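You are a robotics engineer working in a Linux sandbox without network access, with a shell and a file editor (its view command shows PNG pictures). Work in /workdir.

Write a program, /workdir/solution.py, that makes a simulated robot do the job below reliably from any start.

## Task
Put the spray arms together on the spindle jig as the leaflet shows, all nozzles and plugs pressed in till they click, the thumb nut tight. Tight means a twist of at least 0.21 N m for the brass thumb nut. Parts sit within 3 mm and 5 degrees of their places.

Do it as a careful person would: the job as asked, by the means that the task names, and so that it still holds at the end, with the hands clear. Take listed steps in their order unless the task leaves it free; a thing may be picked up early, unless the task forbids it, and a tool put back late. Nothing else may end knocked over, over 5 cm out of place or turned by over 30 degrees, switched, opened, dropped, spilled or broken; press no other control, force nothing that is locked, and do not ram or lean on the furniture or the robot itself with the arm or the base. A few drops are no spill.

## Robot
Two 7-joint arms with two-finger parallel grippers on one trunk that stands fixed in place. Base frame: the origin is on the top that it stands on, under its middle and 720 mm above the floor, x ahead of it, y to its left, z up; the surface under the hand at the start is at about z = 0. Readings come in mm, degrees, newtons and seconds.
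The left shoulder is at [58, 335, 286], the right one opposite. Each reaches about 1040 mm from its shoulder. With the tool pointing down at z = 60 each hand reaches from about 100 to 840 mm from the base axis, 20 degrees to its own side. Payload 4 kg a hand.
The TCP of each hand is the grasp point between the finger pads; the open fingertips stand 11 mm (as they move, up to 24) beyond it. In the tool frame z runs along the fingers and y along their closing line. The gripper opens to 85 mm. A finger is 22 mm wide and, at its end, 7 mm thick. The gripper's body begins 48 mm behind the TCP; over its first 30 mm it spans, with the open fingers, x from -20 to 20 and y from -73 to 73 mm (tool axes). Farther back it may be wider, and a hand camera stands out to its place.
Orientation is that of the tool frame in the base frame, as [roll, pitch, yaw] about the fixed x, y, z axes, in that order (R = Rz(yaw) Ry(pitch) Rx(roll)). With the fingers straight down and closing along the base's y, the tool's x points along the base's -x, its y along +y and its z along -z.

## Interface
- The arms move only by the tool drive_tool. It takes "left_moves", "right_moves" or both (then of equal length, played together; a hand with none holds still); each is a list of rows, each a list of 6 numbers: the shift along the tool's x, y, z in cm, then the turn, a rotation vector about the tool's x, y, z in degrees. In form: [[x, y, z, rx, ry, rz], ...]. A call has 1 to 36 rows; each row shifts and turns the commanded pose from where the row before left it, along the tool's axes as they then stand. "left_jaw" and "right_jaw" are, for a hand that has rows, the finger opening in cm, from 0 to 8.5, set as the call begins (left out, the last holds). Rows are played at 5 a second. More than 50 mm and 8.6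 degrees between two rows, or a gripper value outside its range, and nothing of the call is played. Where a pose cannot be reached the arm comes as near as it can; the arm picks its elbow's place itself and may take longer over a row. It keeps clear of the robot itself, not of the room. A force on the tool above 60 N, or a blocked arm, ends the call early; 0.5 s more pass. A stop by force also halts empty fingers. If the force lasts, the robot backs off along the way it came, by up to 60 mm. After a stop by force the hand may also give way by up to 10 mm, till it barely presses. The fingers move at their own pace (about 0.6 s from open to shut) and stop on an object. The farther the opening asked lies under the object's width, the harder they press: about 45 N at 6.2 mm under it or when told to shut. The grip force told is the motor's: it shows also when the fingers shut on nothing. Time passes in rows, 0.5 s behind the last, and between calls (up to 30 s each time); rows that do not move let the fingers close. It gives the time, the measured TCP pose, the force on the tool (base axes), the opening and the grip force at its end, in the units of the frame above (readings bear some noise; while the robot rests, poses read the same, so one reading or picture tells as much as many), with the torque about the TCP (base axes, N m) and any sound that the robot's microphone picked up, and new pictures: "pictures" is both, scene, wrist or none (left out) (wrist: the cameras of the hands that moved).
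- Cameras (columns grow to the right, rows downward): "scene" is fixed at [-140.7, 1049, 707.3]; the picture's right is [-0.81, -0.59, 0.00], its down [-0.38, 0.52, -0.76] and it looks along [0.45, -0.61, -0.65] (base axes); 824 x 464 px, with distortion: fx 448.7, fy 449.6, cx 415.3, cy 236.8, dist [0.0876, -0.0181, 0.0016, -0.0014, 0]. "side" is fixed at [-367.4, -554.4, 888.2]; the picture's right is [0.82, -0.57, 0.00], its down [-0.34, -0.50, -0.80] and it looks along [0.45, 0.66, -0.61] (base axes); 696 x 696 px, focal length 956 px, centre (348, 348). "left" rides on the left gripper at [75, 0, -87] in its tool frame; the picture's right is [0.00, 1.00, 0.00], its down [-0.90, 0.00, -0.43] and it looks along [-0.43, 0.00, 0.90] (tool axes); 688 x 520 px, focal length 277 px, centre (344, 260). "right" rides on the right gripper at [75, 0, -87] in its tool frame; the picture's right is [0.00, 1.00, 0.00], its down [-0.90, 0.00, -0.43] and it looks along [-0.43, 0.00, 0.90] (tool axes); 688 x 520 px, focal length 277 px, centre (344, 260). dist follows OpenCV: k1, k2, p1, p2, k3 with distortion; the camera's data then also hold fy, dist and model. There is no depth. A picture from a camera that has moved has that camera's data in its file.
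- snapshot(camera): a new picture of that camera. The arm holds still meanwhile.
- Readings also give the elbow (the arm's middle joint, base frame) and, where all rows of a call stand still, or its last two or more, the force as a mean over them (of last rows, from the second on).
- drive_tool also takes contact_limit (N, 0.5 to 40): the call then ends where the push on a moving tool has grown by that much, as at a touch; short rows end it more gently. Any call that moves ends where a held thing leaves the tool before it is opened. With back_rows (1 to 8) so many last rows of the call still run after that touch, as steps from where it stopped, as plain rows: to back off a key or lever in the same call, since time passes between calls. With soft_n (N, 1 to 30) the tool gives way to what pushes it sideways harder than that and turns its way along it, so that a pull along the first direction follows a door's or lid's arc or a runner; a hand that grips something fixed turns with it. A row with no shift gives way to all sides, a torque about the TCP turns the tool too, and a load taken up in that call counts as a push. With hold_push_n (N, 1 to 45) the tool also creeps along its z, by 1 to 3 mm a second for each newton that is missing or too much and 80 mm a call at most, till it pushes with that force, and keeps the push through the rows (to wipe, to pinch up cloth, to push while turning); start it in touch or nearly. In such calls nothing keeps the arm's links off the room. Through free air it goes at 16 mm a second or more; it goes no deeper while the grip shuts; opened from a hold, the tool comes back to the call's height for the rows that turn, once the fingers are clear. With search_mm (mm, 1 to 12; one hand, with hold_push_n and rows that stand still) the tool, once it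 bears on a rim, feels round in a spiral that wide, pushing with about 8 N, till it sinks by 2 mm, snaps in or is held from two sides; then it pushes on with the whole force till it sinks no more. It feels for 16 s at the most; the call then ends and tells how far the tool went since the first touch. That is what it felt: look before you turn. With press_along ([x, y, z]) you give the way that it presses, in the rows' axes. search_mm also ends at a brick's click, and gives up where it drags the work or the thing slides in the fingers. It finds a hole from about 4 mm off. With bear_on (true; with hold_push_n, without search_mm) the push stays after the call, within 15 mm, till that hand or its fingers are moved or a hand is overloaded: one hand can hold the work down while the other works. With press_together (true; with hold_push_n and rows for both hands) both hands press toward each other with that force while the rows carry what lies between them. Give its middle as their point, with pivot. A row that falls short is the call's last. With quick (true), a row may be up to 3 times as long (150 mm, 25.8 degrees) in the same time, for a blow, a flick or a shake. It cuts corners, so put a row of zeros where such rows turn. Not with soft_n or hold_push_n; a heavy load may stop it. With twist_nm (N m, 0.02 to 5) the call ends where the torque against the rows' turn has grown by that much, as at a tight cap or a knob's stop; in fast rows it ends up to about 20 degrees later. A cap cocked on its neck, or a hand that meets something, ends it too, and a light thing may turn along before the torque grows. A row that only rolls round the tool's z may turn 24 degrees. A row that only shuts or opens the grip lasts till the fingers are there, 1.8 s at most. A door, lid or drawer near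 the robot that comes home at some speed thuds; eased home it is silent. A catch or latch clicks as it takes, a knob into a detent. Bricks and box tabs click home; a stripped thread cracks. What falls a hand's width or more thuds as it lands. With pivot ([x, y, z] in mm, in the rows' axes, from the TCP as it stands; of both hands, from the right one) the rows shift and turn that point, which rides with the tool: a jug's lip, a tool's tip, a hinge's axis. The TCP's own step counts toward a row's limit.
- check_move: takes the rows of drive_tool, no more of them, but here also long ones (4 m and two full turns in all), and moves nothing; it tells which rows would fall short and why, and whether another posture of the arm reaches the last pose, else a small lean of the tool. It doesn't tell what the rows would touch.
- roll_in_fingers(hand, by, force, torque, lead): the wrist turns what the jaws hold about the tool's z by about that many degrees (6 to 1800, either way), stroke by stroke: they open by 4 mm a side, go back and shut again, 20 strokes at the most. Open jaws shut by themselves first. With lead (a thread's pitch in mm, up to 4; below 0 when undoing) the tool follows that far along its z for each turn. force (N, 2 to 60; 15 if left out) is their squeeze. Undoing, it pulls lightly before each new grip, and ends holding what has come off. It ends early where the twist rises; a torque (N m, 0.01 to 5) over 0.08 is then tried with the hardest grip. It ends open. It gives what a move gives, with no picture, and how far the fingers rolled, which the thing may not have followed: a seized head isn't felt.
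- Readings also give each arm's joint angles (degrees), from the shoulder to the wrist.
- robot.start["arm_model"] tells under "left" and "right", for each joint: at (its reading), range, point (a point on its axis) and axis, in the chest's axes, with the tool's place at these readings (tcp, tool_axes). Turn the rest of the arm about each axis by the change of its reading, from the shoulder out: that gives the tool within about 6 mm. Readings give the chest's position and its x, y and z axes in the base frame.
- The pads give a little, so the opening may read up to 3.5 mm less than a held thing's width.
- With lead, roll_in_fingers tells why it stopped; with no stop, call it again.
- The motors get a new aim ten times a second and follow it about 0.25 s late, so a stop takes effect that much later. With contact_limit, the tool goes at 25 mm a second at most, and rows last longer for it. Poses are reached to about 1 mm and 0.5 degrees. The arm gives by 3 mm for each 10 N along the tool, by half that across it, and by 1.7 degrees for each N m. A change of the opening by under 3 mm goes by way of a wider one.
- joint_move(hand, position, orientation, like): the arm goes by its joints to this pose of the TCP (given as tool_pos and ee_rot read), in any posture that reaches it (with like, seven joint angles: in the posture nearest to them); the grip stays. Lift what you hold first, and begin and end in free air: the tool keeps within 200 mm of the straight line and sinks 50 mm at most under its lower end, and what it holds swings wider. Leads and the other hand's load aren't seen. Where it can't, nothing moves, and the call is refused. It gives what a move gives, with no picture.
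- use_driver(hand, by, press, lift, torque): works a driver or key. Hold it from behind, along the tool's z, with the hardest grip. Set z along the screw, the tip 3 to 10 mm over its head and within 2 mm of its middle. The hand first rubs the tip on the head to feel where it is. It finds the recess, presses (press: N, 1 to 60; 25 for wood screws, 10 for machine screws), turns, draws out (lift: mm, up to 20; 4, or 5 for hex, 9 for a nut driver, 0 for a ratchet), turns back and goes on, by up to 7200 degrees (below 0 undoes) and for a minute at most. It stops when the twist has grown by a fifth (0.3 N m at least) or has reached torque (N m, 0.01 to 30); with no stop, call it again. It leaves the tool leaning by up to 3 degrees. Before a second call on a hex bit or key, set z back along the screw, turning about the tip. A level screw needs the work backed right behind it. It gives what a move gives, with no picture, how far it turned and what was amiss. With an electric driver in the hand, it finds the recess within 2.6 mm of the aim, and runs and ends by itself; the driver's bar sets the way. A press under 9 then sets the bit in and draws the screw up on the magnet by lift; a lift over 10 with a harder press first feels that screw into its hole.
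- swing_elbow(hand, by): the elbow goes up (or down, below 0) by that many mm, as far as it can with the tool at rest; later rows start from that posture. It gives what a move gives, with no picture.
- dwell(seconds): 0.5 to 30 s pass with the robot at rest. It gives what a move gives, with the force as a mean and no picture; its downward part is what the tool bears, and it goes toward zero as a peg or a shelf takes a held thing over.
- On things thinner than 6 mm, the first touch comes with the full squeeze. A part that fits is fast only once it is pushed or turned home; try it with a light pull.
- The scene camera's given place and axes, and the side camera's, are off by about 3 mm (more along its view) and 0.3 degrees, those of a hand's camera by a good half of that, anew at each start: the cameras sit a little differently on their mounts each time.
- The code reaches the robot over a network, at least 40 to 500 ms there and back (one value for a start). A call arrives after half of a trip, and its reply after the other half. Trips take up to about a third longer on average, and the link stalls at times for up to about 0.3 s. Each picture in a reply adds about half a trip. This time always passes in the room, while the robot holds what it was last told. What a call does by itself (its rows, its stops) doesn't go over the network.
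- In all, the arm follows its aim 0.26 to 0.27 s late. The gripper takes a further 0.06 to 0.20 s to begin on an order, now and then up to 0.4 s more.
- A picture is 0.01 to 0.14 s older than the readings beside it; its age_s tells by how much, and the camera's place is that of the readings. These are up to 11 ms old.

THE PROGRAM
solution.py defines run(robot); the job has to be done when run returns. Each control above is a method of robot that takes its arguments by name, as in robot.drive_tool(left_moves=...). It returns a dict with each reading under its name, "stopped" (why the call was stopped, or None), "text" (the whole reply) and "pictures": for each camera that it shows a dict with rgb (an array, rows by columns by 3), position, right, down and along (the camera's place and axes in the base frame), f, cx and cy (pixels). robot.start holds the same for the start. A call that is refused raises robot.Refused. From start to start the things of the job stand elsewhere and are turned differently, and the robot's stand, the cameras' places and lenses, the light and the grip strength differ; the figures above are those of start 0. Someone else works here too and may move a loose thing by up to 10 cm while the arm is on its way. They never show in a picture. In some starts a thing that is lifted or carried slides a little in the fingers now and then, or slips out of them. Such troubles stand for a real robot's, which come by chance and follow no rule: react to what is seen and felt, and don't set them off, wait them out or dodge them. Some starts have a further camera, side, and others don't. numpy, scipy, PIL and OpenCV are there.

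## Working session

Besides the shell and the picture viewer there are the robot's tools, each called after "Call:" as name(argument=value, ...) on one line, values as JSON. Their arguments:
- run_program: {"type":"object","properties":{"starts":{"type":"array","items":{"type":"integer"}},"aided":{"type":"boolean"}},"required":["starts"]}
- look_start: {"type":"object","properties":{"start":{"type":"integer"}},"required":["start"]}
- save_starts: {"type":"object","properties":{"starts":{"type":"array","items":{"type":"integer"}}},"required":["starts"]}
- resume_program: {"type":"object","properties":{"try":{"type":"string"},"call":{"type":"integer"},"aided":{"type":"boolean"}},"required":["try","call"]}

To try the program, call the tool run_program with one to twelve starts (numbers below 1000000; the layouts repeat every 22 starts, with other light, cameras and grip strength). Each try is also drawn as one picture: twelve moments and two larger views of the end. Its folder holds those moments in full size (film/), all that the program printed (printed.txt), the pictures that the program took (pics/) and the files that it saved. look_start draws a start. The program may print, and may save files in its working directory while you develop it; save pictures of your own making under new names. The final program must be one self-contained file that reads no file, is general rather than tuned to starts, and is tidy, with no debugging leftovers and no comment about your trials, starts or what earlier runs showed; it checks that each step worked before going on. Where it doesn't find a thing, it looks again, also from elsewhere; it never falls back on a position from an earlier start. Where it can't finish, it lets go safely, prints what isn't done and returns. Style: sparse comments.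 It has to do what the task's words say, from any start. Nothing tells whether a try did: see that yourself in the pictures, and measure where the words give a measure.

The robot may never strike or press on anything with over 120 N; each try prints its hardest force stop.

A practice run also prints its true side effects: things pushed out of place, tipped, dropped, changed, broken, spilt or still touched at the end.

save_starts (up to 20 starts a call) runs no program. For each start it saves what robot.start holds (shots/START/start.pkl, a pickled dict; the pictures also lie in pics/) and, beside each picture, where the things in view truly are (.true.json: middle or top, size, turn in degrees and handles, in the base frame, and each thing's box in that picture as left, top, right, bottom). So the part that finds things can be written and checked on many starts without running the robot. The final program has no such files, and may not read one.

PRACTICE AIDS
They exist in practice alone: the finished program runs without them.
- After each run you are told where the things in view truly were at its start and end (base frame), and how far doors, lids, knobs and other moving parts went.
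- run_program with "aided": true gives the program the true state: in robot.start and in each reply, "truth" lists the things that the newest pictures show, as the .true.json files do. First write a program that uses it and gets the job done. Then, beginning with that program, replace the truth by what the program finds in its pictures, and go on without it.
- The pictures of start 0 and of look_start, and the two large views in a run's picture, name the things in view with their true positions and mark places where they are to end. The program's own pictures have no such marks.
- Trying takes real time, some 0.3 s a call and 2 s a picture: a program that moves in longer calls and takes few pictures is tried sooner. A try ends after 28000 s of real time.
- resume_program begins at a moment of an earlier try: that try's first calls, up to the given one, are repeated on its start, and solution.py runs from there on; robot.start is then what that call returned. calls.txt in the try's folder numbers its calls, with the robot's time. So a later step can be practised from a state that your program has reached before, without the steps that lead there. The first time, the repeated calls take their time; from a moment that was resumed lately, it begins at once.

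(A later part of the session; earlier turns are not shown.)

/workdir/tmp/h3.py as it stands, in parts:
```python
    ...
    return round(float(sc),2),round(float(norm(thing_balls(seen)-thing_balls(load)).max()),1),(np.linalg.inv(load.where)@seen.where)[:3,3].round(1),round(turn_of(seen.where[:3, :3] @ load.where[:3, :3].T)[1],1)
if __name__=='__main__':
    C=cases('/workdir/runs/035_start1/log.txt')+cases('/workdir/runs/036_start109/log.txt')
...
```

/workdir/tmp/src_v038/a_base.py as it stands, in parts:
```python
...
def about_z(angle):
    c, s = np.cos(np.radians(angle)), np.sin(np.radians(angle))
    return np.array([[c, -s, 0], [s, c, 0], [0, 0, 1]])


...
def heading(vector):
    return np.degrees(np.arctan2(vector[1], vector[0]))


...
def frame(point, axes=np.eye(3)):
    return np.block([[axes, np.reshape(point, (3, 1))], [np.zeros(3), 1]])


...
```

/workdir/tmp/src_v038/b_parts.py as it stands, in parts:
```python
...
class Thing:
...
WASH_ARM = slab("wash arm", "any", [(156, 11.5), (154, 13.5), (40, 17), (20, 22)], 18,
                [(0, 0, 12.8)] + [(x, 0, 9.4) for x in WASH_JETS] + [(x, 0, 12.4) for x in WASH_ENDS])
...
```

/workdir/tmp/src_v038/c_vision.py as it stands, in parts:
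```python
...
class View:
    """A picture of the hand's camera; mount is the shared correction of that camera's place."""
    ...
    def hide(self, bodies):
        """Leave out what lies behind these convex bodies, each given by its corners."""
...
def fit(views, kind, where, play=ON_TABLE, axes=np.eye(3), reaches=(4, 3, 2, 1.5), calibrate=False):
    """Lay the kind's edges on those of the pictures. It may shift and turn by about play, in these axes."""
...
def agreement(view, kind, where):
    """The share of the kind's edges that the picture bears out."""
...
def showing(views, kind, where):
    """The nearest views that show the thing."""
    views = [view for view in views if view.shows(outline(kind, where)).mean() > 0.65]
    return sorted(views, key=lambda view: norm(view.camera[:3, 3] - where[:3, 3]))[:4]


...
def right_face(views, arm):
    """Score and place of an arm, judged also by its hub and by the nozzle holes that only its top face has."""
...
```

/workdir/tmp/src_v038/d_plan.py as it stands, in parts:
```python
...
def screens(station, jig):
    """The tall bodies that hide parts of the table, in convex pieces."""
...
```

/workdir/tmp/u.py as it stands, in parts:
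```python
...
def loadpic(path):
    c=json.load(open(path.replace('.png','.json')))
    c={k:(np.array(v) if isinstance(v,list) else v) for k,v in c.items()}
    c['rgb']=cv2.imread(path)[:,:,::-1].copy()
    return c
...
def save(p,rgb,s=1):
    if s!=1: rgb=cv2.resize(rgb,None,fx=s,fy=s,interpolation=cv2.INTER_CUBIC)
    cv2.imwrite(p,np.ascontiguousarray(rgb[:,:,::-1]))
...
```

Call:
run_program(starts=[112,113,114,115,116,117,118,119,120,121,122,123])

```text
start 112: the program ran to its end; ended at 980 s after 375 calls; force stops 0; side effects: none; picture: runs/038_start112/film.png
truly, at the start (base frame, mm): wash arm middle [336.0, 594.0, 9.0], turned -2.0 degrees; rinse arm middle [354.0, 153.0, 8.0], turned -2.0 degrees; bearing bush middle [449.0, 806.0, 6.0], turned -134.0 degrees; spacer sleeve middle [519.0, 676.0, 14.0], turned -19.0 degrees; thrust ring middle [640.0, 29.0, 5.0], turned 114.0 degrees; wash nozzle middle [427.0, 657.0, 12.0], turned 172.0 degrees; wash nozzle middle [146.0, 381.0, 12.0], turned -61.0 degrees; wash nozzle middle [607.0, 711.0, 12.0], turned -72.0 degrees; large end plug middle [438.0, 716.0, 12.0], turned -109.0 degrees; wash nozzle middle [155.0, 437.0, 12.0], turned -65.0 degrees; wash nozzle middle [158.0, 475.0, 12.0], turned 159.0 degrees; wash nozzle middle [152.0, 608.0, 12.0], turned -162.0 degrees; large end plug middle [119.0, 768.0, 12.0], turned 4.0 degrees; rinse nozzle middle [142.0, 279.0, 12.0], turned 170.0 degrees; small end plug middle [589.0, 80.0, 12.0], turned 131.0 degrees; rinse nozzle middle [455.0, 92.0, 12.0], turned 50.0 degrees
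truly, at the end (base frame, mm): wash arm middle [345.0, 370.0, 41.0], turned 90.0 degrees; rinse arm middle [345.0, 370.0, 85.0], turned 0.0 degrees; bearing bush middle [345.0, 370.0, 26.0], turned -154.0 degrees; spacer sleeve middle [345.0, 371.0, 64.0], turned -90.0 degrees; thrust ring middle [346.0, 370.0, 97.0], turned 92.0 degrees; wash nozzle middle [346.0, 449.0, 53.0], turned 123.0 degrees; wash nozzle middle [345.0, 320.0, 53.0], turned -120.0 degrees; wash nozzle middle [346.0, 478.0, 53.0], turned -116.0 degrees; large end plug middle [346.0, 510.0, 53.0], turned -92.0 degrees; wash nozzle middle [345.0, 291.0, 53.0], turned -42.0 degrees; wash nozzle middle [345.0, 262.0, 53.0], turned 178.0 degrees; wash nozzle middle [345.0, 420.0, 53.0], turned 97.0 degrees; large end plug middle [344.0, 230.0, 53.0], turned -62.0 degrees; rinse nozzle middle [293.0, 370.0, 96.0], turned -175.0 degrees; small end plug middle [465.0, 370.0, 96.0], turned -20.0 degrees; small end plug middle [225.0, 370.0, 95.0], turned -122.0 degrees
the spacer sleeve was not where it had been seen
The spray arms are assembled and the thumb nut is tight.

start 113: the program ran to its end; ended at 1039 s after 408 calls; force stops 0; side effects: none; picture: runs/038_start113/film.png
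truly, at the start (base frame, mm): wash arm middle [262.0, 580.0, 9.0], turned 5.0 degrees; rinse arm middle [356.0, 162.0, 8.0], turned 1.0 degrees; bearing bush middle [144.0, 680.0, 6.0], turned 46.0 degrees; spacer sleeve middle [505.0, 621.0, 14.0], turned -163.0 degrees; thrust ring middle [83.0, 91.0, 5.0], turned -162.0 degrees; wash nozzle middle [470.0, 677.0, 12.0], turned 59.0 degrees; wash nozzle middle [555.0, 688.0, 12.0], turned 128.0 degrees; wash nozzle middle [515.0, 723.0, 12.0], turned -21.0 degrees; large end plug middle [258.0, 805.0, 12.0], turned 178.0 degrees; wash nozzle middle [96.0, 684.0, 12.0], turned 13.0 degrees; wash nozzle middle [430.0, 649.0, 12.0], turned -92.0 degrees; wash nozzle middle [321.0, 815.0, 12.0], turned 0.0 degrees; large end plug middle [372.0, 837.0, 12.0], turned -33.0 degrees; rinse nozzle middle [162.0, 195.0, 12.0], turned -4.0 degrees; small end plug middle [160.0, 362.0, 12.0], turned -148.0 degrees; small end plug middle [501.0, 8.0, 12.0], turned -159.0 degrees
truly, at the end (base frame, mm): wash arm middle [345.0, 370.0, 41.0], turned 90.0 degrees; rinse arm middle [344.0, 370.0, 85.0], turned 0.0 degrees; bearing bush middle [345.0, 369.0, 26.0], turned 5.0 degrees; spacer sleeve middle [345.0, 370.0, 64.0], turned 154.0 degrees; thrust ring middle [344.0, 369.0, 97.0], turned 172.0 degrees; wash nozzle middle [346.0, 262.0, 53.0], turned 56.0 degrees; wash nozzle middle [344.0, 478.0, 53.0], turned 166.0 degrees; wash nozzle middle [344.0, 449.0, 53.0], turned -10.0 degrees; large end plug middle [346.0, 231.0, 54.0], turned 158.0 degrees; wash nozzle middle [345.0, 320.0, 53.0], turned -18.0 degrees; wash nozzle middle [345.0, 291.0, 53.0], turned -76.0 degrees; wash nozzle middle [345.0, 420.0, 53.0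], turned -89.0 degrees; large end plug middle [344.0, 510.0, 53.0], turned -71.0 degrees; rinse nozzle middle [259.0, 369.0, 96.0], turned 26.0 degrees; small end plug middle [224.0, 369.0, 96.0], turned 157.0 degrees; small end plug middle [464.0, 371.0, 96.0], turned -76.0 degrees
the large end plug slipped out of the fingers
The spray arms are assembled and the thumb nut is tight.

start 114: the program ran to its end; ended at 841 s after 359 calls; force stops 0; side effects: none; picture: runs/038_start114/film.png
truly, at the start (base frame, mm): wash arm middle [364.0, 497.0, 9.0], turned 2.0 degrees; rinse arm middle [342.0, 56.0, 8.0], turned -2.0 degrees; bearing bush middle [435.0, 574.0, 6.0], turned -75.0 degrees; spacer sleeve middle [308.0, 687.0, 14.0], turned -162.0 degrees; thrust ring middle [134.0, 14.0, 5.0], turned 34.0 degrees; wash nozzle middle [46.0, 589.0, 12.0], turned -94.0 degrees; wash nozzle middle [519.0, 552.0, 12.0], turned 102.0 degrees; wash nozzle middle [81.0, 445.0, 12.0], turned -40.0 degrees; large end plug middle [125.0, 710.0, 12.0], turned -130.0 degrees; wash nozzle middle [174.0, 377.0, 12.0], turned -112.0 degrees; wash nozzle middle [429.0, 693.0, 12.0], turned -3.0 degrees; wash nozzle middle [505.0, 601.0, 12.0], turned -60.0 degrees; large end plug middle [576.0, 537.0, 12.0], turned -142.0 degrees; rinse nozzle middle [184.0, 75.0, 12.0], turned 79.0 degrees; small end plug middle [79.0, -54.0, 12.0], turned 27.0 degrees; small end plug middle [398.0, 4.0, 12.0], turned -165.0 degrees
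truly, at the end (base frame, mm): wash arm middle [345.0, 270.0, 41.0], turned -90.0 degrees; rinse arm middle [345.0, 270.0, 85.0], turned 180.0 degrees; bearing bush middle [345.0, 270.0, 26.0], turned -66.0 degrees; spacer sleeve middle [345.0, 271.0, 64.0], turned 106.0 degrees; thrust ring middle [345.0, 270.0, 97.0], turned 44.0 degrees; wash nozzle middle [345.0, 378.0, 53.0], turned -87.0 degrees; wash nozzle middle [345.0, 220.0, 53.0], turned 18.0 degrees; wash nozzle middle [345.0, 320.0, 53.0], turned -38.0 degrees; large end plug middle [345.0, 410.0, 53.0], turned 164.0 degrees; wash nozzle middle [345.0, 350.0, 54.0], turned 142.0 degrees; wash nozzle middle [345.0, 191.0, 53.0], turned -115.0 degrees; wash nozzle middle [345.0, 162.0, 53.0], turned -79.0 degrees; large end plug middle [346.0, 130.0, 53.0], turned 94.0 degrees; rinse nozzle middle [260.0, 270.0, 96.0], turned 76.0 degrees; small end plug middle [225.0, 271.0, 96.0], turned 25.0 degrees; small end plug middle [465.0, 269.0, 96.0], turned -97.0 degrees
the thumb nut was not where it had been seen
The spray arms are assembled and the thumb nut is tight.

start 115: the program ran to its end; ended at 208 s after 74 calls; force stops 0; side effects: none; picture: runs/038_start115/film.png
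truly, at the start (base frame, mm): wash arm middle [345.0, 512.0, 9.0], turned 1.0 degrees; rinse arm middle [353.0, 73.0, 8.0], turned -2.0 degrees; bearing bush middle [574.0, 627.0, 6.0], turned 165.0 degrees; spacer sleeve middle [510.0, 713.0, 14.0], turned -49.0 degrees; thrust ring middle [108.0, -78.0, 5.0], turned -138.0 degrees; wash nozzle middle [285.0, 717.0, 12.0], turned -78.0 degrees; wash nozzle middle [143.0, 459.0, 12.0], turned 67.0 degrees; wash nozzle middle [55.0, 459.0, 12.0], turned -14.0 degrees; large end plug middle [121.0, 628.0, 12.0], turned -155.0 degrees; wash nozzle middle [332.0, 704.0, 12.0], turned -68.0 degrees; wash nozzle middle [112.0, 579.0, 12.0], turned 14.0 degrees; wash nozzle middle [126.0, 674.0, 12.0], turned -31.0 degrees; large end plug middle [495.0, 589.0, 12.0], turned -40.0 degrees; rinse nozzle middle [560.0, -93.0, 12.0], turned -95.0 degrees; small end plug middle [275.0, 11.0, 12.0], turned 35.0 degrees; small end plug middle [404.0, -42.0, 12.0], turned 86.0 degrees
truly, at the end (base frame, mm): wash arm middle [282.0, 521.0, 9.0], turned 2.0 degrees; rinse arm middle [353.0, 73.0, 8.0], turned -2.0 degrees; bearing bush middle [345.0, 270.0, 26.0], turned 41.0 degrees; spacer sleeve middle [510.0, 713.0, 14.0], turned -49.0 degrees; thrust ring middle [108.0, -78.0, 5.0], turned -138.0 degrees; wash nozzle middle [285.0, 717.0, 12.0], turned -78.0 degrees; wash nozzle middle [143.0, 459.0, 12.0], turned 67.0 degrees; wash nozzle middle [55.0, 459.0, 12.0], turned -14.0 degrees; large end plug middle [121.0, 628.0, 12.0], turned -155.0 degrees; wash nozzle middle [332.0, 704.0, 12.0], turned -68.0 degrees; wash nozzle middle [112.0, 579.0, 12.0], turned 14.0 degrees; wash nozzle middle [126.0, 674.0, 12.0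], turned -31.0 degrees; large end plug middle [495.0, 589.0, 12.0], turned -40.0 degrees; rinse nozzle middle [560.0, -93.0, 12.0], turned -95.0 degrees; small end plug middle [275.0, 11.0, 12.0], turned 35.0 degrees; small end plug middle [404.0, -42.0, 12.0], turned 86.0 degrees
the large end plug was not where it had been seen
the wash arm was not where it had been seen
there is no room to grip the wash arm
there is no room to grip the wash arm
there is no room to grip the wash arm
there is no room to grip the wash arm
there is no room to grip the wash arm
there is no room to grip the wash arm
there is no room to grip the wash arm
there is no room to grip the wash arm
Stopped: there is no room to grip the wash arm.
Not done: fit 1 x wash arm, fit 6 x wash nozzle, fit 2 x large end plug, fit 1 x spacer sleeve, fit 1 x rinse arm, fit 4 x rinse nozzle, fit 2 x small end plug, fit 1 x thrust ring, fit 1 x thumb nut, tighten the thumb nut.

start 116: the program ran to its end; ended at 1074 s after 371 calls; force stops 0; side effects: none; picture: runs/038_start116/film.png
truly, at the start (base frame, mm): wash arm middle [350.0, 492.0, 9.0], turned -2.0 degrees; rinse arm middle [350.0, 52.0, 8.0], turned 2.0 degrees; bearing bush middle [225.0, 716.0, 6.0], turned -128.0 degrees; spacer sleeve middle [73.0, 564.0, 14.0], turned 110.0 degrees; thrust ring middle [385.0, -16.0, 5.0], turned 120.0 degrees; wash nozzle middle [292.0, 731.0, 12.0], turned 110.0 degrees; wash nozzle middle [122.0, 399.0, 12.0], turned -51.0 degrees; wash nozzle middle [474.0, 587.0, 12.0], turned 125.0 degrees; large end plug middle [181.0, 359.0, 12.0], turned 1.0 degrees; wash nozzle middle [420.0, 694.0, 12.0], turned 106.0 degrees; wash nozzle middle [496.0, 629.0, 12.0], turned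 8.0 degrees; wash nozzle middle [567.0, 518.0, 12.0], turned 16.0 degrees; large end plug middle [284.0, 685.0, 12.0], turned 88.0 degrees; rinse nozzle middle [109.0, 136.0, 12.0], turned -74.0 degrees; small end plug middle [513.0, 19.0, 12.0], turned 22.0 degrees; small end plug middle [55.0, 156.0, 12.0], turned 27.0 degrees
truly, at the end (base frame, mm): wash arm middle [345.0, 270.0, 41.0], turned -90.0 degrees; rinse arm middle [345.0, 270.0, 85.0], turned 0.0 degrees; bearing bush middle [345.0, 269.0, 26.0], turned -148.0 degrees; spacer sleeve middle [345.0, 270.0, 64.0], turned 54.0 degrees; thrust ring middle [345.0, 269.0, 97.0], turned -174.0 degrees; wash nozzle middle [345.0, 320.0, 53.0], turned 59.0 degrees; wash nozzle middle [345.0, 191.0, 53.0], turned -45.0 degrees; wash nozzle middle [345.0, 349.0, 53.0], turned 65.0 degrees; large end plug middle [345.0, 410.0, 53.0], turned -64.0 degrees; wash nozzle middle [345.0, 378.0, 53.0], turned 80.0 degrees; wash nozzle middle [345.0, 220.0, 53.0], turned 9.0 degrees; wash nozzle middle [345.0, 162.0, 53.0], turned 20.0 degrees; large end plug middle [345.0, 130.0, 53.0], turned 86.0 degrees; rinse nozzle middle [260.0, 269.0, 96.0], turned -76.0 degrees; small end plug middle [466.0, 271.0, 96.0], turned 86.0 degrees; small end plug middle [225.0, 270.0, 96.0], turned 35.0 degrees
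The spray arms are assembled and the thumb nut is tight.

start 117: the program ran to its end; ended at 1211 s after 474 calls; force stops 0; side effects: none; picture: runs/038_start117/film.png
truly, at the start (base frame, mm): wash arm middle [207.0, 506.0, 9.0], turned 177.0 degrees; rinse arm middle [331.0, 56.0, 8.0], turned 1.0 degrees; bearing bush middle [609.0, 632.0, 6.0], turned -177.0 degrees; spacer sleeve middle [470.0, 580.0, 14.0], turned -170.0 degrees; thrust ring middle [443.0, -19.0, 5.0], turned -77.0 degrees; wash nozzle middle [212.0, 717.0, 12.0], turned -142.0 degrees; wash nozzle middle [165.0, 587.0, 12.0], turned 55.0 degrees; wash nozzle middle [106.0, 383.0, 12.0], turned 3.0 degrees; large end plug middle [534.0, 572.0, 12.0], turned 69.0 degrees; wash nozzle middle [170.0, 270.0, 12.0], turned 49.0 degrees; wash nozzle middle [499.0, 642.0, 12.0], turned -66.0 degrees; wash nozzle middle [341.0, 705.0, 12.0], turned 153.0 degrees; large end plug middle [663.0, 510.0, 12.0], turned -74.0 degrees; rinse nozzle middle [137.0, 163.0, 12.0], turned -8.0 degrees; small end plug middle [53.0, -129.0, 12.0], turned 147.0 degrees; small end plug middle [135.0, 43.0, 12.0], turned -94.0 degrees
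truly, at the end (base frame, mm): wash arm middle [345.0, 271.0, 41.0], turned 90.0 degrees; rinse arm middle [344.0, 270.0, 85.0], turned 180.0 degrees; bearing bush middle [345.0, 270.0, 26.0], turned 76.0 degrees; spacer sleeve middle [345.0, 270.0, 64.0], turned -174.0 degrees; thrust ring middle [344.0, 270.0, 97.0], turned -76.0 degrees; wash nozzle middle [346.0, 379.0, 53.0], turned -161.0 degrees; wash nozzle middle [345.0, 350.0, 53.0], turned 70.0 degrees; wash nozzle middle [345.0, 321.0, 53.0], turned -148.0 degrees; large end plug middle [346.0, 411.0, 53.0], turned 16.0 degrees; wash nozzle middle [344.0, 163.0, 53.0], turned -105.0 degrees; wash nozzle middle [345.0, 192.0, 54.0], turned -140.0 degrees; wash nozzle middle [345.0, 221.0, 53.0], turned 120.0 degrees; large end plug middle [344.0, 131.0, 53.0], turned 100.0 degrees; rinse nozzle middle [292.0, 270.0, 95.0], turned 32.0 degrees; small end plug middle [224.0, 270.0, 95.0], turned -103.0 degrees; small end plug middle [464.0, 270.0, 96.0], turned -37.0 degrees
the wash nozzle was not where it had been seen
the wash nozzle slipped out of the fingers
the thrust ring was not where it had been seen
the thumb nut slipped out of the fingers
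The spray arms are assembled and the thumb nut is tight.

start 118: the program ran to its end; ended at 979 s after 373 calls; force stops 0; side effects: none; picture: runs/038_start118/film.png
truly, at the start (base frame, mm): wash arm middle [295.0, 532.0, 9.0], turned 2.0 degrees; rinse arm middle [289.0, 96.0, 8.0], turned 6.0 degrees; bearing bush middle [408.0, 634.0, 6.0], turned 39.0 degrees; spacer sleeve middle [242.0, 749.0, 14.0], turned -45.0 degrees; thrust ring middle [54.0, 115.0, 5.0], turned -155.0 degrees; wash nozzle middle [127.0, 618.0, 12.0], turned -85.0 degrees; wash nozzle middle [452.0, 733.0, 12.0], turned 80.0 degrees; wash nozzle middle [506.0, 601.0, 12.0], turned 1.0 degrees; large end plug middle [36.0, 616.0, 12.0], turned -146.0 degrees; wash nozzle middle [329.0, 753.0, 12.0], turned 170.0 degrees; wash nozzle middle [129.0, 715.0, 12.0], turned -170.0 degrees; wash nozzle middle [372.0, 765.0, 12.0], turned 26.0 degrees; large end plug middle [193.0, 748.0, 12.0], turned -16.0 degrees; rinse nozzle middle [444.0, -9.0, 12.0], turned -102.0 degrees; small end plug middle [395.0, -29.0, 12.0], turned -27.0 degrees; small end plug middle [7.0, 225.0, 12.0], turned 167.0 degrees
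truly, at the end (base frame, mm): wash arm middle [295.0, 321.0, 41.0], turned -90.0 degrees; rinse arm middle [296.0, 320.0, 85.0], turned 0.0 degrees; spacer sleeve middle [295.0, 320.0, 64.0], turned -91.0 degrees; thrust ring middle [295.0, 321.0, 97.0], turned -136.0 degrees; wash nozzle middle [295.0, 242.0, 53.0], turned -91.0 degrees; wash nozzle middle [295.0, 400.0, 53.0], turned -138.0 degrees; wash nozzle middle [295.0, 371.0, 53.0], turned 47.0 degrees; large end plug middle [295.0, 461.0, 53.0], turned 155.0 degrees; wash nozzle middle [295.0, 213.0, 53.0], turned 121.0 degrees; wash nozzle middle [295.0, 429.0, 53.0], turned -173.0 degrees; wash nozzle middle [295.0, 271.0, 53.0], turned 5.0 degrees; large end plug middle [295.0, 181.0, 53.0], turned -78.0 degrees; rinse nozzle middle [381.0, 321.0, 96.0], turned -94.0 degrees; small end plug middle [416.0, 321.0, 95.0], turned 35.0 degrees; small end plug middle [176.0, 319.0, 96.0], turned -88.0 degrees; rinse nozzle middle [211.0, 319.0, 96.0], turned 38.0 degrees
The spray arms are assembled and the thumb nut is tight.

start 119: the program ran to its end; ended at 1236 s after 532 calls; force stops 0; side effects: none; picture: runs/038_start119/film.png
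truly, at the start (base frame, mm): wash arm middle [251.0, 470.0, 9.0], turned 1.0 degrees; rinse arm middle [272.0, 52.0, 8.0], turned 2.0 degrees; bearing bush middle [570.0, 672.0, 6.0], turned -104.0 degrees; spacer sleeve middle [493.0, 559.0, 14.0], turned 22.0 degrees; thrust ring middle [530.0, -7.0, 5.0], turned 117.0 degrees; wash nozzle middle [373.0, 630.0, 12.0], turned -173.0 degrees; wash nozzle middle [26.0, 543.0, 12.0], turned -103.0 degrees; wash nozzle middle [396.0, 700.0, 12.0], turned -23.0 degrees; large end plug middle [265.0, 727.0, 12.0], turned 0.0 degrees; wash nozzle middle [121.0, 677.0, 12.0], turned 70.0 degrees; wash nozzle middle [370.0, 557.0, 12.0], turned 98.0 degrees; wash nozzle middle [29.0, 642.0, 12.0], turned -103.0 degrees; large end plug middle [435.0, 546.0, 12.0], turned -50.0 degrees; rinse nozzle middle [472.0, 25.0, 12.0], turned -136.0 degrees; small end plug middle [377.0, -29.0, 12.0], turned 0.0 degrees; small end plug middle [450.0, -48.0, 12.0], turned -36.0 degrees
truly, at the end (base frame, mm): wash arm middle [295.0, 271.0, 41.0], turned -90.0 degrees; rinse arm middle [295.0, 270.0, 85.0], turned 180.0 degrees; spacer sleeve middle [295.0, 269.0, 64.0], turned -52.0 degrees; thrust ring middle [295.0, 270.0, 97.0], turned 155.0 degrees; wash nozzle middle [295.0, 321.0, 53.0], turned 94.0 degrees; wash nozzle middle [294.0, 378.0, 53.0], turned 121.0 degrees; wash nozzle middle [295.0, 350.0, 53.0], turned -39.0 degrees; large end plug middle [294.0, 411.0, 53.0], turned -38.0 degrees; wash nozzle middle [296.0, 192.0, 53.0], turned -3.0 degrees; wash nozzle middle [296.0, 163.0, 53.0], turned 63.0 degrees; wash nozzle middle [295.0, 221.0, 53.0], turned -164.0 degrees; large end plug middle [296.0, 131.0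, 53.0], turned -164.0 degrees; rinse nozzle middle [380.0, 269.0, 96.0], turned -79.0 degrees; small end plug middle [415.0, 269.0, 95.0], turned 26.0 degrees; small end plug middle [175.0, 270.0, 96.0], turned 62.0 degrees; rinse nozzle middle [243.0, 270.0, 96.0], turned -132.0 degrees
the bearing bush slipped out of the fingers
the wash nozzle slipped out of the fingers
the thumb nut was not where it had been seen
the small end plug was not where it had been seen
the thumb nut slipped out of the fingers
The spray arms are assembled and the thumb nut is tight.

start 120: the program ran to its end; ended at 930 s after 366 calls; force stops 0; side effects: none; picture: runs/038_start120/film.png
truly, at the start (base frame, mm): wash arm middle [350.0, 592.0, 9.0], turned 1.0 degrees; rinse arm middle [350.0, 152.0, 8.0], turned 2.0 degrees; bearing bush middle [616.0, 728.0, 6.0], turned 103.0 degrees; spacer sleeve middle [77.0, 676.0, 14.0], turned 27.0 degrees; thrust ring middle [615.0, 68.0, 5.0], turned 9.0 degrees; wash nozzle middle [465.0, 681.0, 12.0], turned -1.0 degrees; wash nozzle middle [152.0, 487.0, 12.0], turned 150.0 degrees; wash nozzle middle [178.0, 821.0, 12.0], turned -152.0 degrees; large end plug middle [51.0, 600.0, 12.0], turned 123.0 degrees; wash nozzle middle [546.0, 649.0, 12.0], turned 133.0 degrees; wash nozzle middle [532.0, 824.0, 12.0], turned -143.0 degrees; wash nozzle middle [104.0, 566.0, 12.0], turned 16.0 degrees; large end plug middle [377.0, 784.0, 12.0], turned -120.0 degrees; rinse nozzle middle [263.0, 107.0, 12.0], turned -177.0 degrees; small end plug middle [126.0, 76.0, 12.0], turned 159.0 degrees; small end plug middle [171.0, 138.0, 12.0], turned -74.0 degrees
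truly, at the end (base frame, mm): wash arm middle [345.0, 370.0, 41.0], turned 90.0 degrees; rinse arm middle [345.0, 370.0, 85.0], turned 0.0 degrees; bearing bush middle [345.0, 371.0, 26.0], turned 3.0 degrees; spacer sleeve middle [344.0, 370.0, 64.0], turned -17.0 degrees; thrust ring middle [345.0, 369.0, 97.0], turned -14.0 degrees; wash nozzle middle [345.0, 420.0, 53.0], turned 23.0 degrees; wash nozzle middle [345.0, 320.0, 53.0], turned 62.0 degrees; wash nozzle middle [344.0, 262.0, 53.0], turned 139.0 degrees; large end plug middle [344.0, 230.0, 53.0], turned 153.0 degrees; wash nozzle middle [345.0, 449.0, 53.0], turned 112.0 degrees; wash nozzle middle [346.0, 478.0, 53.0], turned -130.0 degrees; wash nozzle middle [345.0, 291.0, 53.0], turned 23.0 degrees; large end plug middle [346.0, 510.0, 53.0], turned -110.0 degrees; rinse nozzle middle [397.0, 369.0, 96.0], turned -90.0 degrees; small end plug middle [225.0, 371.0, 95.0], turned 180.0 degrees; small end plug middle [466.0, 369.0, 96.0], turned -69.0 degrees
the wash nozzle was not where it had been seen
The spray arms are assembled and the thumb nut is tight.

start 121: the program ran to its end; ended at 1279 s after 558 calls; force stops 0; side effects: none; picture: runs/038_start121/film.png
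truly, at the start (base frame, mm): wash arm middle [311.0, 589.0, 9.0], turned 2.0 degrees; rinse arm middle [350.0, 141.0, 8.0], turned 0.0 degrees; bearing bush middle [331.0, 807.0, 6.0], turned 35.0 degrees; spacer sleeve middle [536.0, 787.0, 14.0], turned -133.0 degrees; thrust ring middle [172.0, 136.0, 5.0], turned -85.0 degrees; wash nozzle middle [141.0, 805.0, 12.0], turned 25.0 degrees; wash nozzle middle [576.0, 694.0, 12.0], turned -158.0 degrees; wash nozzle middle [174.0, 526.0, 12.0], turned -61.0 degrees; large end plug middle [52.0, 609.0, 12.0], turned 20.0 degrees; wash nozzle middle [506.0, 676.0, 12.0], turned -144.0 degrees; wash nozzle middle [83.0, 772.0, 12.0], turned -112.0 degrees; wash nozzle middle [477.0, 839.0, 12.0], turned 144.0 degrees; large end plug middle [425.0, 720.0, 12.0], turned 149.0 degrees; rinse nozzle middle [545.0, 126.0, 12.0], turned 68.0 degrees; small end plug middle [493.0, 18.0, 12.0], turned -148.0 degrees; small end plug middle [166.0, 256.0, 12.0], turned 96.0 degrees
truly, at the end (base frame, mm): wash arm middle [345.0, 370.0, 41.0], turned 90.0 degrees; rinse arm middle [346.0, 370.0, 85.0], turned 0.0 degrees; bearing bush middle [345.0, 371.0, 26.0], turned 30.0 degrees; spacer sleeve middle [345.0, 370.0, 64.0], turned -148.0 degrees; thrust ring middle [345.0, 370.0, 97.0], turned -55.0 degrees; wash nozzle middle [346.0, 262.0, 53.0], turned -47.0 degrees; wash nozzle middle [345.0, 420.0, 53.0], turned -110.0 degrees; wash nozzle middle [345.0, 319.0, 53.0], turned -56.0 degrees; large end plug middle [346.0, 230.0, 53.0], turned -18.0 degrees; wash nozzle middle [344.0, 477.0, 53.0], turned 91.0 degrees; wash nozzle middle [346.0, 291.0, 53.0], turned 63.0 degrees; wash nozzle middle [344.0, 449.0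, 53.0], turned 46.0 degrees; large end plug middle [344.0, 509.0, 53.0], turned 47.0 degrees; rinse nozzle middle [431.0, 370.0, 96.0], turned 134.0 degrees; small end plug middle [466.0, 370.0, 95.0], turned -27.0 degrees; small end plug middle [225.0, 370.0, 96.0], turned 127.0 degrees
there is no room to set the wash arm
the wash arm was not where it had been seen
the wash nozzle was not where it had been seen
there is no room to grip the wash nozzle
there is no room to grip the wash nozzle
the small end plug was not where it had been seen
the small end plug was not where it had been seen
The spray arms are assembled and the thumb nut is tight.

start 122: the program ran to its end; ended at 840 s after 365 calls; force stops 0; side effects: none; picture: runs/038_start122/film.png
truly, at the start (base frame, mm): wash arm middle [339.0, 608.0, 9.0], turned -4.0 degrees; rinse arm middle [319.0, 169.0, 8.0], turned 3.0 degrees; bearing bush middle [593.0, 630.0, 6.0], turned -12.0 degrees; spacer sleeve middle [540.0, 640.0, 14.0], turned -55.0 degrees; thrust ring middle [582.0, 30.0, 5.0], turned -39.0 degrees; wash nozzle middle [231.0, 808.0, 12.0], turned 106.0 degrees; wash nozzle middle [345.0, 807.0, 12.0], turned -73.0 degrees; wash nozzle middle [67.0, 677.0, 12.0], turned 132.0 degrees; large end plug middle [414.0, 823.0, 12.0], turned -16.0 degrees; wash nozzle middle [126.0, 679.0, 12.0], turned -135.0 degrees; wash nozzle middle [622.0, 728.0, 12.0], turned 114.0 degrees; wash nozzle middle [123.0, 453.0, 12.0], turned 115.0 degrees; large end plug middle [426.0, 764.0, 12.0], turned -22.0 degrees; rinse nozzle middle [420.0, 113.0, 12.0], turned 88.0 degrees; small end plug middle [491.0, 75.0, 12.0], turned -26.0 degrees; small end plug middle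 [168.0, 66.0, 12.0], turned 135.0 degrees
truly, at the end (base frame, mm): wash arm middle [345.0, 371.0, 41.0], turned 90.0 degrees; rinse arm middle [345.0, 370.0, 85.0], turned 0.0 degrees; bearing bush middle [345.0, 370.0, 26.0], turned -90.0 degrees; spacer sleeve middle [345.0, 369.0, 64.0], turned -31.0 degrees; thrust ring middle [345.0, 370.0, 97.0], turned -58.0 degrees; wash nozzle middle [345.0, 421.0, 53.0], turned 47.0 degrees; wash nozzle middle [345.0, 450.0, 53.0], turned -116.0 degrees; wash nozzle middle [346.0, 292.0, 53.0], turned 74.0 degrees; large end plug middle [344.0, 511.0, 53.0], turned -46.0 degrees; wash nozzle middle [346.0, 263.0, 53.0], turned -146.0 degrees; wash nozzle middle [344.0, 479.0, 53.0], turned 105.0 degrees; wash nozzle middle [345.0, 321.0, 53.0], turned 48.0 degrees; large end plug middle [346.0, 231.0, 53.0], turned -62.0 degrees; rinse nozzle middle [431.0, 370.0, 96.0], turned 110.0 degrees; small end plug middle [225.0, 369.0, 96.0], turned 20.0 degrees; small end plug middle [466.0, 370.0, 96.0], turned -133.0 degrees
the thumb nut was not where it had been seen
The spray arms are assembled and the thumb nut is tight.

start 123: the program ran to its end; ended at 953 s after 376 calls; force stops 0; side effects: none; picture: runs/038_start123/film.png
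truly, at the start (base frame, mm): wash arm middle [341.0, 500.0, 9.0], turned -7.0 degrees; rinse arm middle [351.0, 66.0, 8.0], turned -1.0 degrees; bearing bush middle [552.0, 670.0, 6.0], turned -21.0 degrees; spacer sleeve middle [383.0, 724.0, 14.0], turned -151.0 degrees; thrust ring middle [412.0, -61.0, 5.0], turned -66.0 degrees; wash nozzle middle [255.0, 694.0, 12.0], turned -49.0 degrees; wash nozzle middle [137.0, 247.0, 12.0], turned 68.0 degrees; wash nozzle middle [137.0, 345.0, 12.0], turned -101.0 degrees; large end plug middle [141.0, 722.0, 12.0], turned -64.0 degrees; wash nozzle middle [150.0, 670.0, 12.0], turned -1.0 degrees; wash nozzle middle [249.0, 744.0, 12.0], turned -85.0 degrees; wash nozzle middle [536.0, 524.0, 12.0], turned 177.0 degrees; large end plug middle [439.0, 659.0, 12.0], turned 115.0 degrees; rinse nozzle middle [165.0, 149.0, 12.0], turned 107.0 degrees; small end plug middle [126.0, 68.0, 12.0], turned -87.0 degrees; small end plug middle [175.0, 210.0, 12.0], turned 94.0 degrees
truly, at the end (base frame, mm): wash arm middle [345.0, 269.0, 41.0], turned -90.0 degrees; rinse arm middle [344.0, 270.0, 85.0], turned 0.0 degrees; spacer sleeve middle [345.0, 270.0, 64.0], turned 132.0 degrees; thrust ring middle [344.0, 270.0, 97.0], turned 10.0 degrees; wash nozzle middle [345.0, 219.0, 53.0], turned -108.0 degrees; wash nozzle middle [346.0, 348.0, 53.0], turned 38.0 degrees; wash nozzle middle [345.0, 319.0, 53.0], turned -57.0 degrees; large end plug middle [346.0, 409.0, 53.0], turned -130.0 degrees; wash nozzle middle [346.0, 377.0, 53.0], turned -70.0 degrees; wash nozzle middle [345.0, 190.0, 53.0], turned -133.0 degrees; wash nozzle middle [344.0, 161.0, 53.0], turned 170.0 degrees; large end plug middle [344.0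, 129.0, 53.0], turned 113.0 degrees; rinse nozzle middle [259.0, 270.0, 96.0], turned 117.0 degrees; small end plug middle [464.0, 271.0, 96.0], turned -86.0 degrees; small end plug middle [224.0, 269.0, 96.0], turned 101.0 degrees; rinse nozzle middle [429.0, 271.0, 96.0], turned -41.0 degrees
the wash arm was not where it had been seen
The spray arms are assembled and the thumb nut is tight.
```

```bash
cd /workdir; grep -v "drive\|  look\|swing\|joint" runs/038_start115/log.txt | cut -c1-150 | head -60; ls runs/038_start115/pics | grep left.png | tail -8 | tr '\n' ' '
```

```text
jig [344.99 270.26] 0.011616973500964018 [-1.31  1.04  3.76  0.12  0.13 -0.12] [0.74 0.71 0.65 0.71]
found tray [301.7 605.4  -0. ] 0.81 1
found tray [278.7 -64.7  -0. ] 0.7 1
found rinse arm [353.1  73.9  -0. ] 0.69 1
found wash arm [344.9 512.7  -0. ] 0.69 1
found large end plug [495.1 589.7  -0. ] 0.89 1
found spacer sleeve [509.5 713.9  -0. ] 0.87 1
found small end plug [404.6 -41.6   0. ] 0.86 1
found rinse nozzle [587.5 -12.6  -0. ] 0.81 1
found rinse nozzle [560.7 -92.5  -0. ] 0.8 1
found small end plug [274.9  10.4  -0. ] 0.8 1
found wash nozzle [284.5 717.3   0. ] 0.79 1
found wash nozzle [331.4 704.5  -0. ] 0.78 1
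found rinse nozzle [463.4 -29.    0. ] 0.75 1
found rinse nozzle [524.9 -63.8   0. ] 0.74 1
found wash nozzle [125.4 674.7  -0. ] 0.74 1
found bearing bush [573.3 627.6  -0. ] 0.7 1
found thrust ring [107.6 -78.4   0. ] 0.68 1
found wash nozzle [112.  579.4  -0. ] 0.68 1
found thumb nut [133.9 -16.8  -0. ] 0.67 1
found wash nozzle [ 54.1 459.5   0. ] 0.66 1
found wash nozzle [143.1 458.3  -0. ] 0.65 1
found large end plug [121.8 628.   -0. ] 0.65 1
plan bearing bush [573.28 627.64  -0.  ] room 7.0 [566.49 629.75  26.35 -17.25  40.    -0.  ] stance 1 
   beside large end plug [0.7  0.22] [0.41 0.41 0.09 0.41]
   confirm bearing bush [ 1.35 -0.79] [0.58 0.58]
   beside large end plug [ 0.48 -0.57] [0.27 0.4  0.03 0.32]
   confirm bearing bush [-0.06 -0.1 ] [0.44 0.45]
found large end plug [495.6 589.4  -0. ] 0.61 1
TROUBLE the large end plug was not where it had been seen
plan bearing bush [574.57 626.75  -0.  ] room 7.0 [567.59 625.4   26.35  10.93  40.     0.  ] stance 1 
   confirm bearing bush [-1.27 -0.15] [0.52 0.52]
   confirm bearing bush [ 0.02 -0.41] [0.39 0.44]
   held [ 0.4   0.4  -0.32]
put bearing bush [344.99 270.26  20.  ] room 7.0 [ 348.29  275.98   46.36 -119.99   40.     -0.  ]
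   seated [ 0.3   0.67 -0.65] True
   inspect bearing bush [-0.46  0.46  0.19] 0.58 [np.float64(0.63)]
plan wash arm [344.91 512.71  -0.  ] room 7.0 [ 351.03  512.85   26.68 -178.68   40.      0.  ] stance 1 
   confirm wash arm [-0.34 -2.35] [0.05 0.04]
   spare wash arm [281.5 519.6  -2.2] 0.42 1
   spare wash arm [281.7 519.6  -2.2] 0.42 1
   spare wash arm [281.5 519.6  -2.2] 0.42 1
   spare wash arm [281.5 519.6  -2.2] 0.42 1
   spare wash arm [281.9 519.6  -2.2] 0.42 1
   spare wash arm [281.6 519.6  -2.2] 0.42 1
   spare wash arm [281.7 519.6  -2.2] 0.42 1
   spare wash arm [281.1 519.6  -2.2] 0.42 1
   spare wash arm [281.5 519.6  -2.2] 0.41 1
   spare wash arm [281.6 519.6  -2.2] 0.41 1
   spare wash arm [281.6 519.6  -2.2] 0.41 1
   spare wash arm [281.  519.6  -2.2] 0.41 1
   spare wash arm [293.5 519.8   0. ] 0.37 1
   spare wash arm [282.2 521.2  -0. ] 0.37 1
found wash arm [281.7 520.4  -1.6] 0.46 1
TROUBLE the wash arm was not where it had been seen
TROUBLE there is no room to grip the wash arm
TROUBLE there is no room to grip the wash arm
TROUBLE there is no room to grip the wash arm
TROUBLE there is no room to grip the wash arm
TROUBLE there is no room to grip the wash arm
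054_left.png 060_left.png 062_left.png 082_left.png 085_left.png 087_left.png 089_left.png 092_left.png 
```

```bash
cd /workdir && grep -n -B8 -A22 "TROUBLE there is no room to set" runs/038_start121/log.txt | grep -v "  look" | cut -c1-170; grep -n "^drag\|TROUBLE\|^plan wash nozzle" runs/038_start121/log.txt | cut -c1-200
```

```text
84-  114.7 drive moves=2 limit=4 -> [ 317.5  589.5   26.6 -178.1   40.3   -0.2] F [-0.1 -0.6 -0.1] gap 55.1 J3 12   
85-  115.9 drive moves=2 t_jaw=3.2 -> [ 317.6  589.4   26.7 -178.1   40.3   -0.2] F [0.3 0.4 0.3] gap 44.2 J3 12   
86-   held [ 0.17 -0.14 -0.07]
87-  117.3 drive moves=4 -> [ 316.5  589.2   72.  -177.8   39.8   -0. ] F [-1.2  0.4 -2.1] gap 44.2 J3 12   
88-put wash arm [345.5  370.35  32.  ] room 7.0 [345.49 376.3   58.73 -89.92  40.    -0.  ]
89-  120.8 drive moves=13 -> [345.2 376.3 160.1 -90.2  39.9   0.1] F [-0.1 -0.3 -1.5] gap 44.2 J3 23   
91-   in hand 0.61 [ 0.67  0.07 -2.95] 23.4 60.5 True
92:TROUBLE there is no room to set the wash arm
93-put wash arm [424.68 579.45 159.  ] room 7.0 [425.91 557.29 168.56 -86.64 -26.63  -0.  ]
94-  127.3 drive moves=10 -> [425.  558.3 212.2 -86.7 -26.6   0. ] F [ 0.6 -0.6 -2.1] gap 44.2 J3 44   
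95-  130.0 drive moves=9 limit=3 -> [426.  557.7 173.2 -86.7 -26.6   0. ] F [-0.1  0.5 -2.1] gap 44.2 J3 42   
96-  132.7 drive moves=17 limit=2 -> [425.4 557.3 165.1 -86.7 -26.6   0. ] F [-0.7  0.  -2.6] gap 44.2 J3 42  stopped in row 11 (left hand): touch 
97-  133.9 drive moves=2 t_jaw=5.3 -> [425.6 557.4 165.3 -86.7 -26.6   0. ] F [ 0.2  0.  -0.4] gap 52.9 J3 42   {'heard': 'thud'}
98-  135.6 drive moves=5 -> [426.9 536.6 210.6 -86.7 -26.6   0.1] F [ 0.3  0.  -0.9] gap 52.9 J3 44   
99-  139.3 drive moves=9 t_jaw=8.5 -> [347.7 238.7 214.3 -89.9 -24.9  -0.2] F [ 0.  -0.6 -0.5] gap 85.1 J3 36   
101-  142.3 drive moves=8 t_jaw=8.5 -> [ 353.8  398.4  217.7 -105.2   25.1    0.3] F [-0.2  0.1 -0.2] gap 85.1 J3 20   
103-  145.1 drive moves=9 t_jaw=8.5 -> [ 372.6  378.4  216.7 -164.9   25.1   -0.1] F [0.2 0.4 0.1] gap 85.1 J3 7   
105-jig again [-0.17 -0.23] [0. 0.] [0.61 0.63 0.63]
106-   inspect wash arm [ 0.22  0.17 -1.31] 0.04 [np.float64(0.04), np.float64(0.04), np.float64(0.04)]
107-plan wash arm [424.68 579.45 156.  ] room 5.9 [426.16 554.13 166.21  93.36  40.     0.  ] stance 0 relay
108-  152.7 drive moves=15 t_jaw=5.5 -> [427.7 525.  212.3  93.4  40.3   0.3] F [0.1 0.6 0.9] gap 55.5 J3 -5   
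110-   confirm wash arm [-0.84  2.6 ] [0.08 0.08]
111-  156.6 drive moves=9 t_jaw=8.5 -> [402.  594.1 331.6 135.   -0.2   0. ] F [0.6 0.  0.8] gap 85.3 J3 0   
113-  158.6 drive moves=5 t_jaw=8.5 -> [489.6 505.6 280.5 135.   25.3   0. ] F [ 1.  -0.8 -0.8] gap 85.3 J3 -1   
92:TROUBLE there is no room to set the wash arm
123:TROUBLE the wash arm was not where it had been seen
189:plan wash nozzle [174.67 526.31   0.  ] room 7.0 [ 175.16  527.15   36.76 -120.11   10.      0.  ] stance 1 
211:plan wash nozzle [ 83.09 772.03  -0.  ] room 7.0 [  83.09  772.03   35.22 -129.05    0.     -0.  ] stance 1 
227:TROUBLE the wash nozzle was not where it had been seen
236:plan wash nozzle [ 83.65 771.59  -0.  ] room 7.0 [  83.65  771.59   35.22 -101.58    0.     -0.  ] stance 1 
262:plan wash nozzle [140.87 805.58  -0.  ] room 7.0 [140.87 805.58  35.22 138.46  -0.     0.  ] stance 1 
286:plan wash nozzle [576.5  694.81  -0.  ] room 7.0 [ 576.5   694.81   35.22 -179.84   -0.     -0.  ] stance 1 
309:plan wash nozzle [477.28 839.67   0.  ] room 7.0 [ 477.28  839.67   35.22 -178.52    0.     -0.  ] stance 1 
373:drag wash nozzle [696.82 694.2    8.  ] 0 None
379:TROUBLE there is no room to grip the wash nozzle
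380:drag wash nozzle [697.07 694.07   8.  ] 0 (array([678.93, 687.82,  36.59, 210.  , -60.  ,  30.  ]), array([-28.85, -34.54,   0.  ,   0.  ,   0.  ,   0.  ]))
394:TROUBLE there is no room to grip the wash nozzle
395:plan wash nozzle [691.4  706.75   8.  ] room 7.0 [678.4  694.32  27.66   1.87  30.     0.  ] stance 0 relay
415:plan wash nozzle [611.36 760.87   8.  ] room 7.0 [598.43 740.46  27.77  57.67  32.     0.  ] stance 0 relay
441:plan wash nozzle [604.94 750.73   0.  ] room 7.0 [604.94 750.73  35.22  90.    -0.     0.  ] stance 1 
703:TROUBLE the small end plug was not where it had been seen
735:TROUBLE the small end plug was not where it had been seen
```

```bash
cd /workdir/tmp && cat > k1.py <<'E'
from vt import *
mount=np.array([-1.31,1.04,3.76,0.12,0.13,-0.12]);jig=frame([345,270.26,0])
vs=[]
for n,g in (('082',55),('085',85),('087',85),('089',85),('092',85)):
    v=View(loadpic(f'/workdir/runs/038_start115/pics/{n}_left.png'),g,mount);v.hide(screens(jig,jig));vs.append(v)
w=frame([282.2,521.2,0],about_z(1.5))
near=showing(vs,WASH_ARM,w);w=fit(near,WASH_ARM,w)
if __name__=='__main__':
    print(w[:3,3],heading(w[:,0]),[vs.index(v) for v in near],[round(agreement(v,WASH_ARM,w),2) for v in vs])
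    print([round(agreement(v,replace(WASH_ARM,lines=WASH_ARM.lines[1:2]),w),2) for v in vs],[round(agreement(v,replace(WASH_ARM,lines=WASH_ARM.lines[2:]),w),2) for v in vs])
    print(right_face(near,Thing(WASH_ARM,w))[0])
    save('a.png',np.vstack([np.hstack([np.uint8(v.image.clip(0,255)) for v in vs[k:k+2]]) for k in (1,3)]))
E
python k1.py
```

```text
[282.23 522.14  -0.  ] 1.5284382922446635 [1, 3, 4, 2] [0, np.float64(0.06), np.float64(0.75), np.float64(0.77), np.float64(0.73)]
[0, np.float64(0.25), np.float64(0.72), np.float64(0.66), np.float64(0.62)] [0, np.float64(0.07), np.float64(0.68), np.float64(0.57), np.float64(0.65)]
0.576063835193731
```

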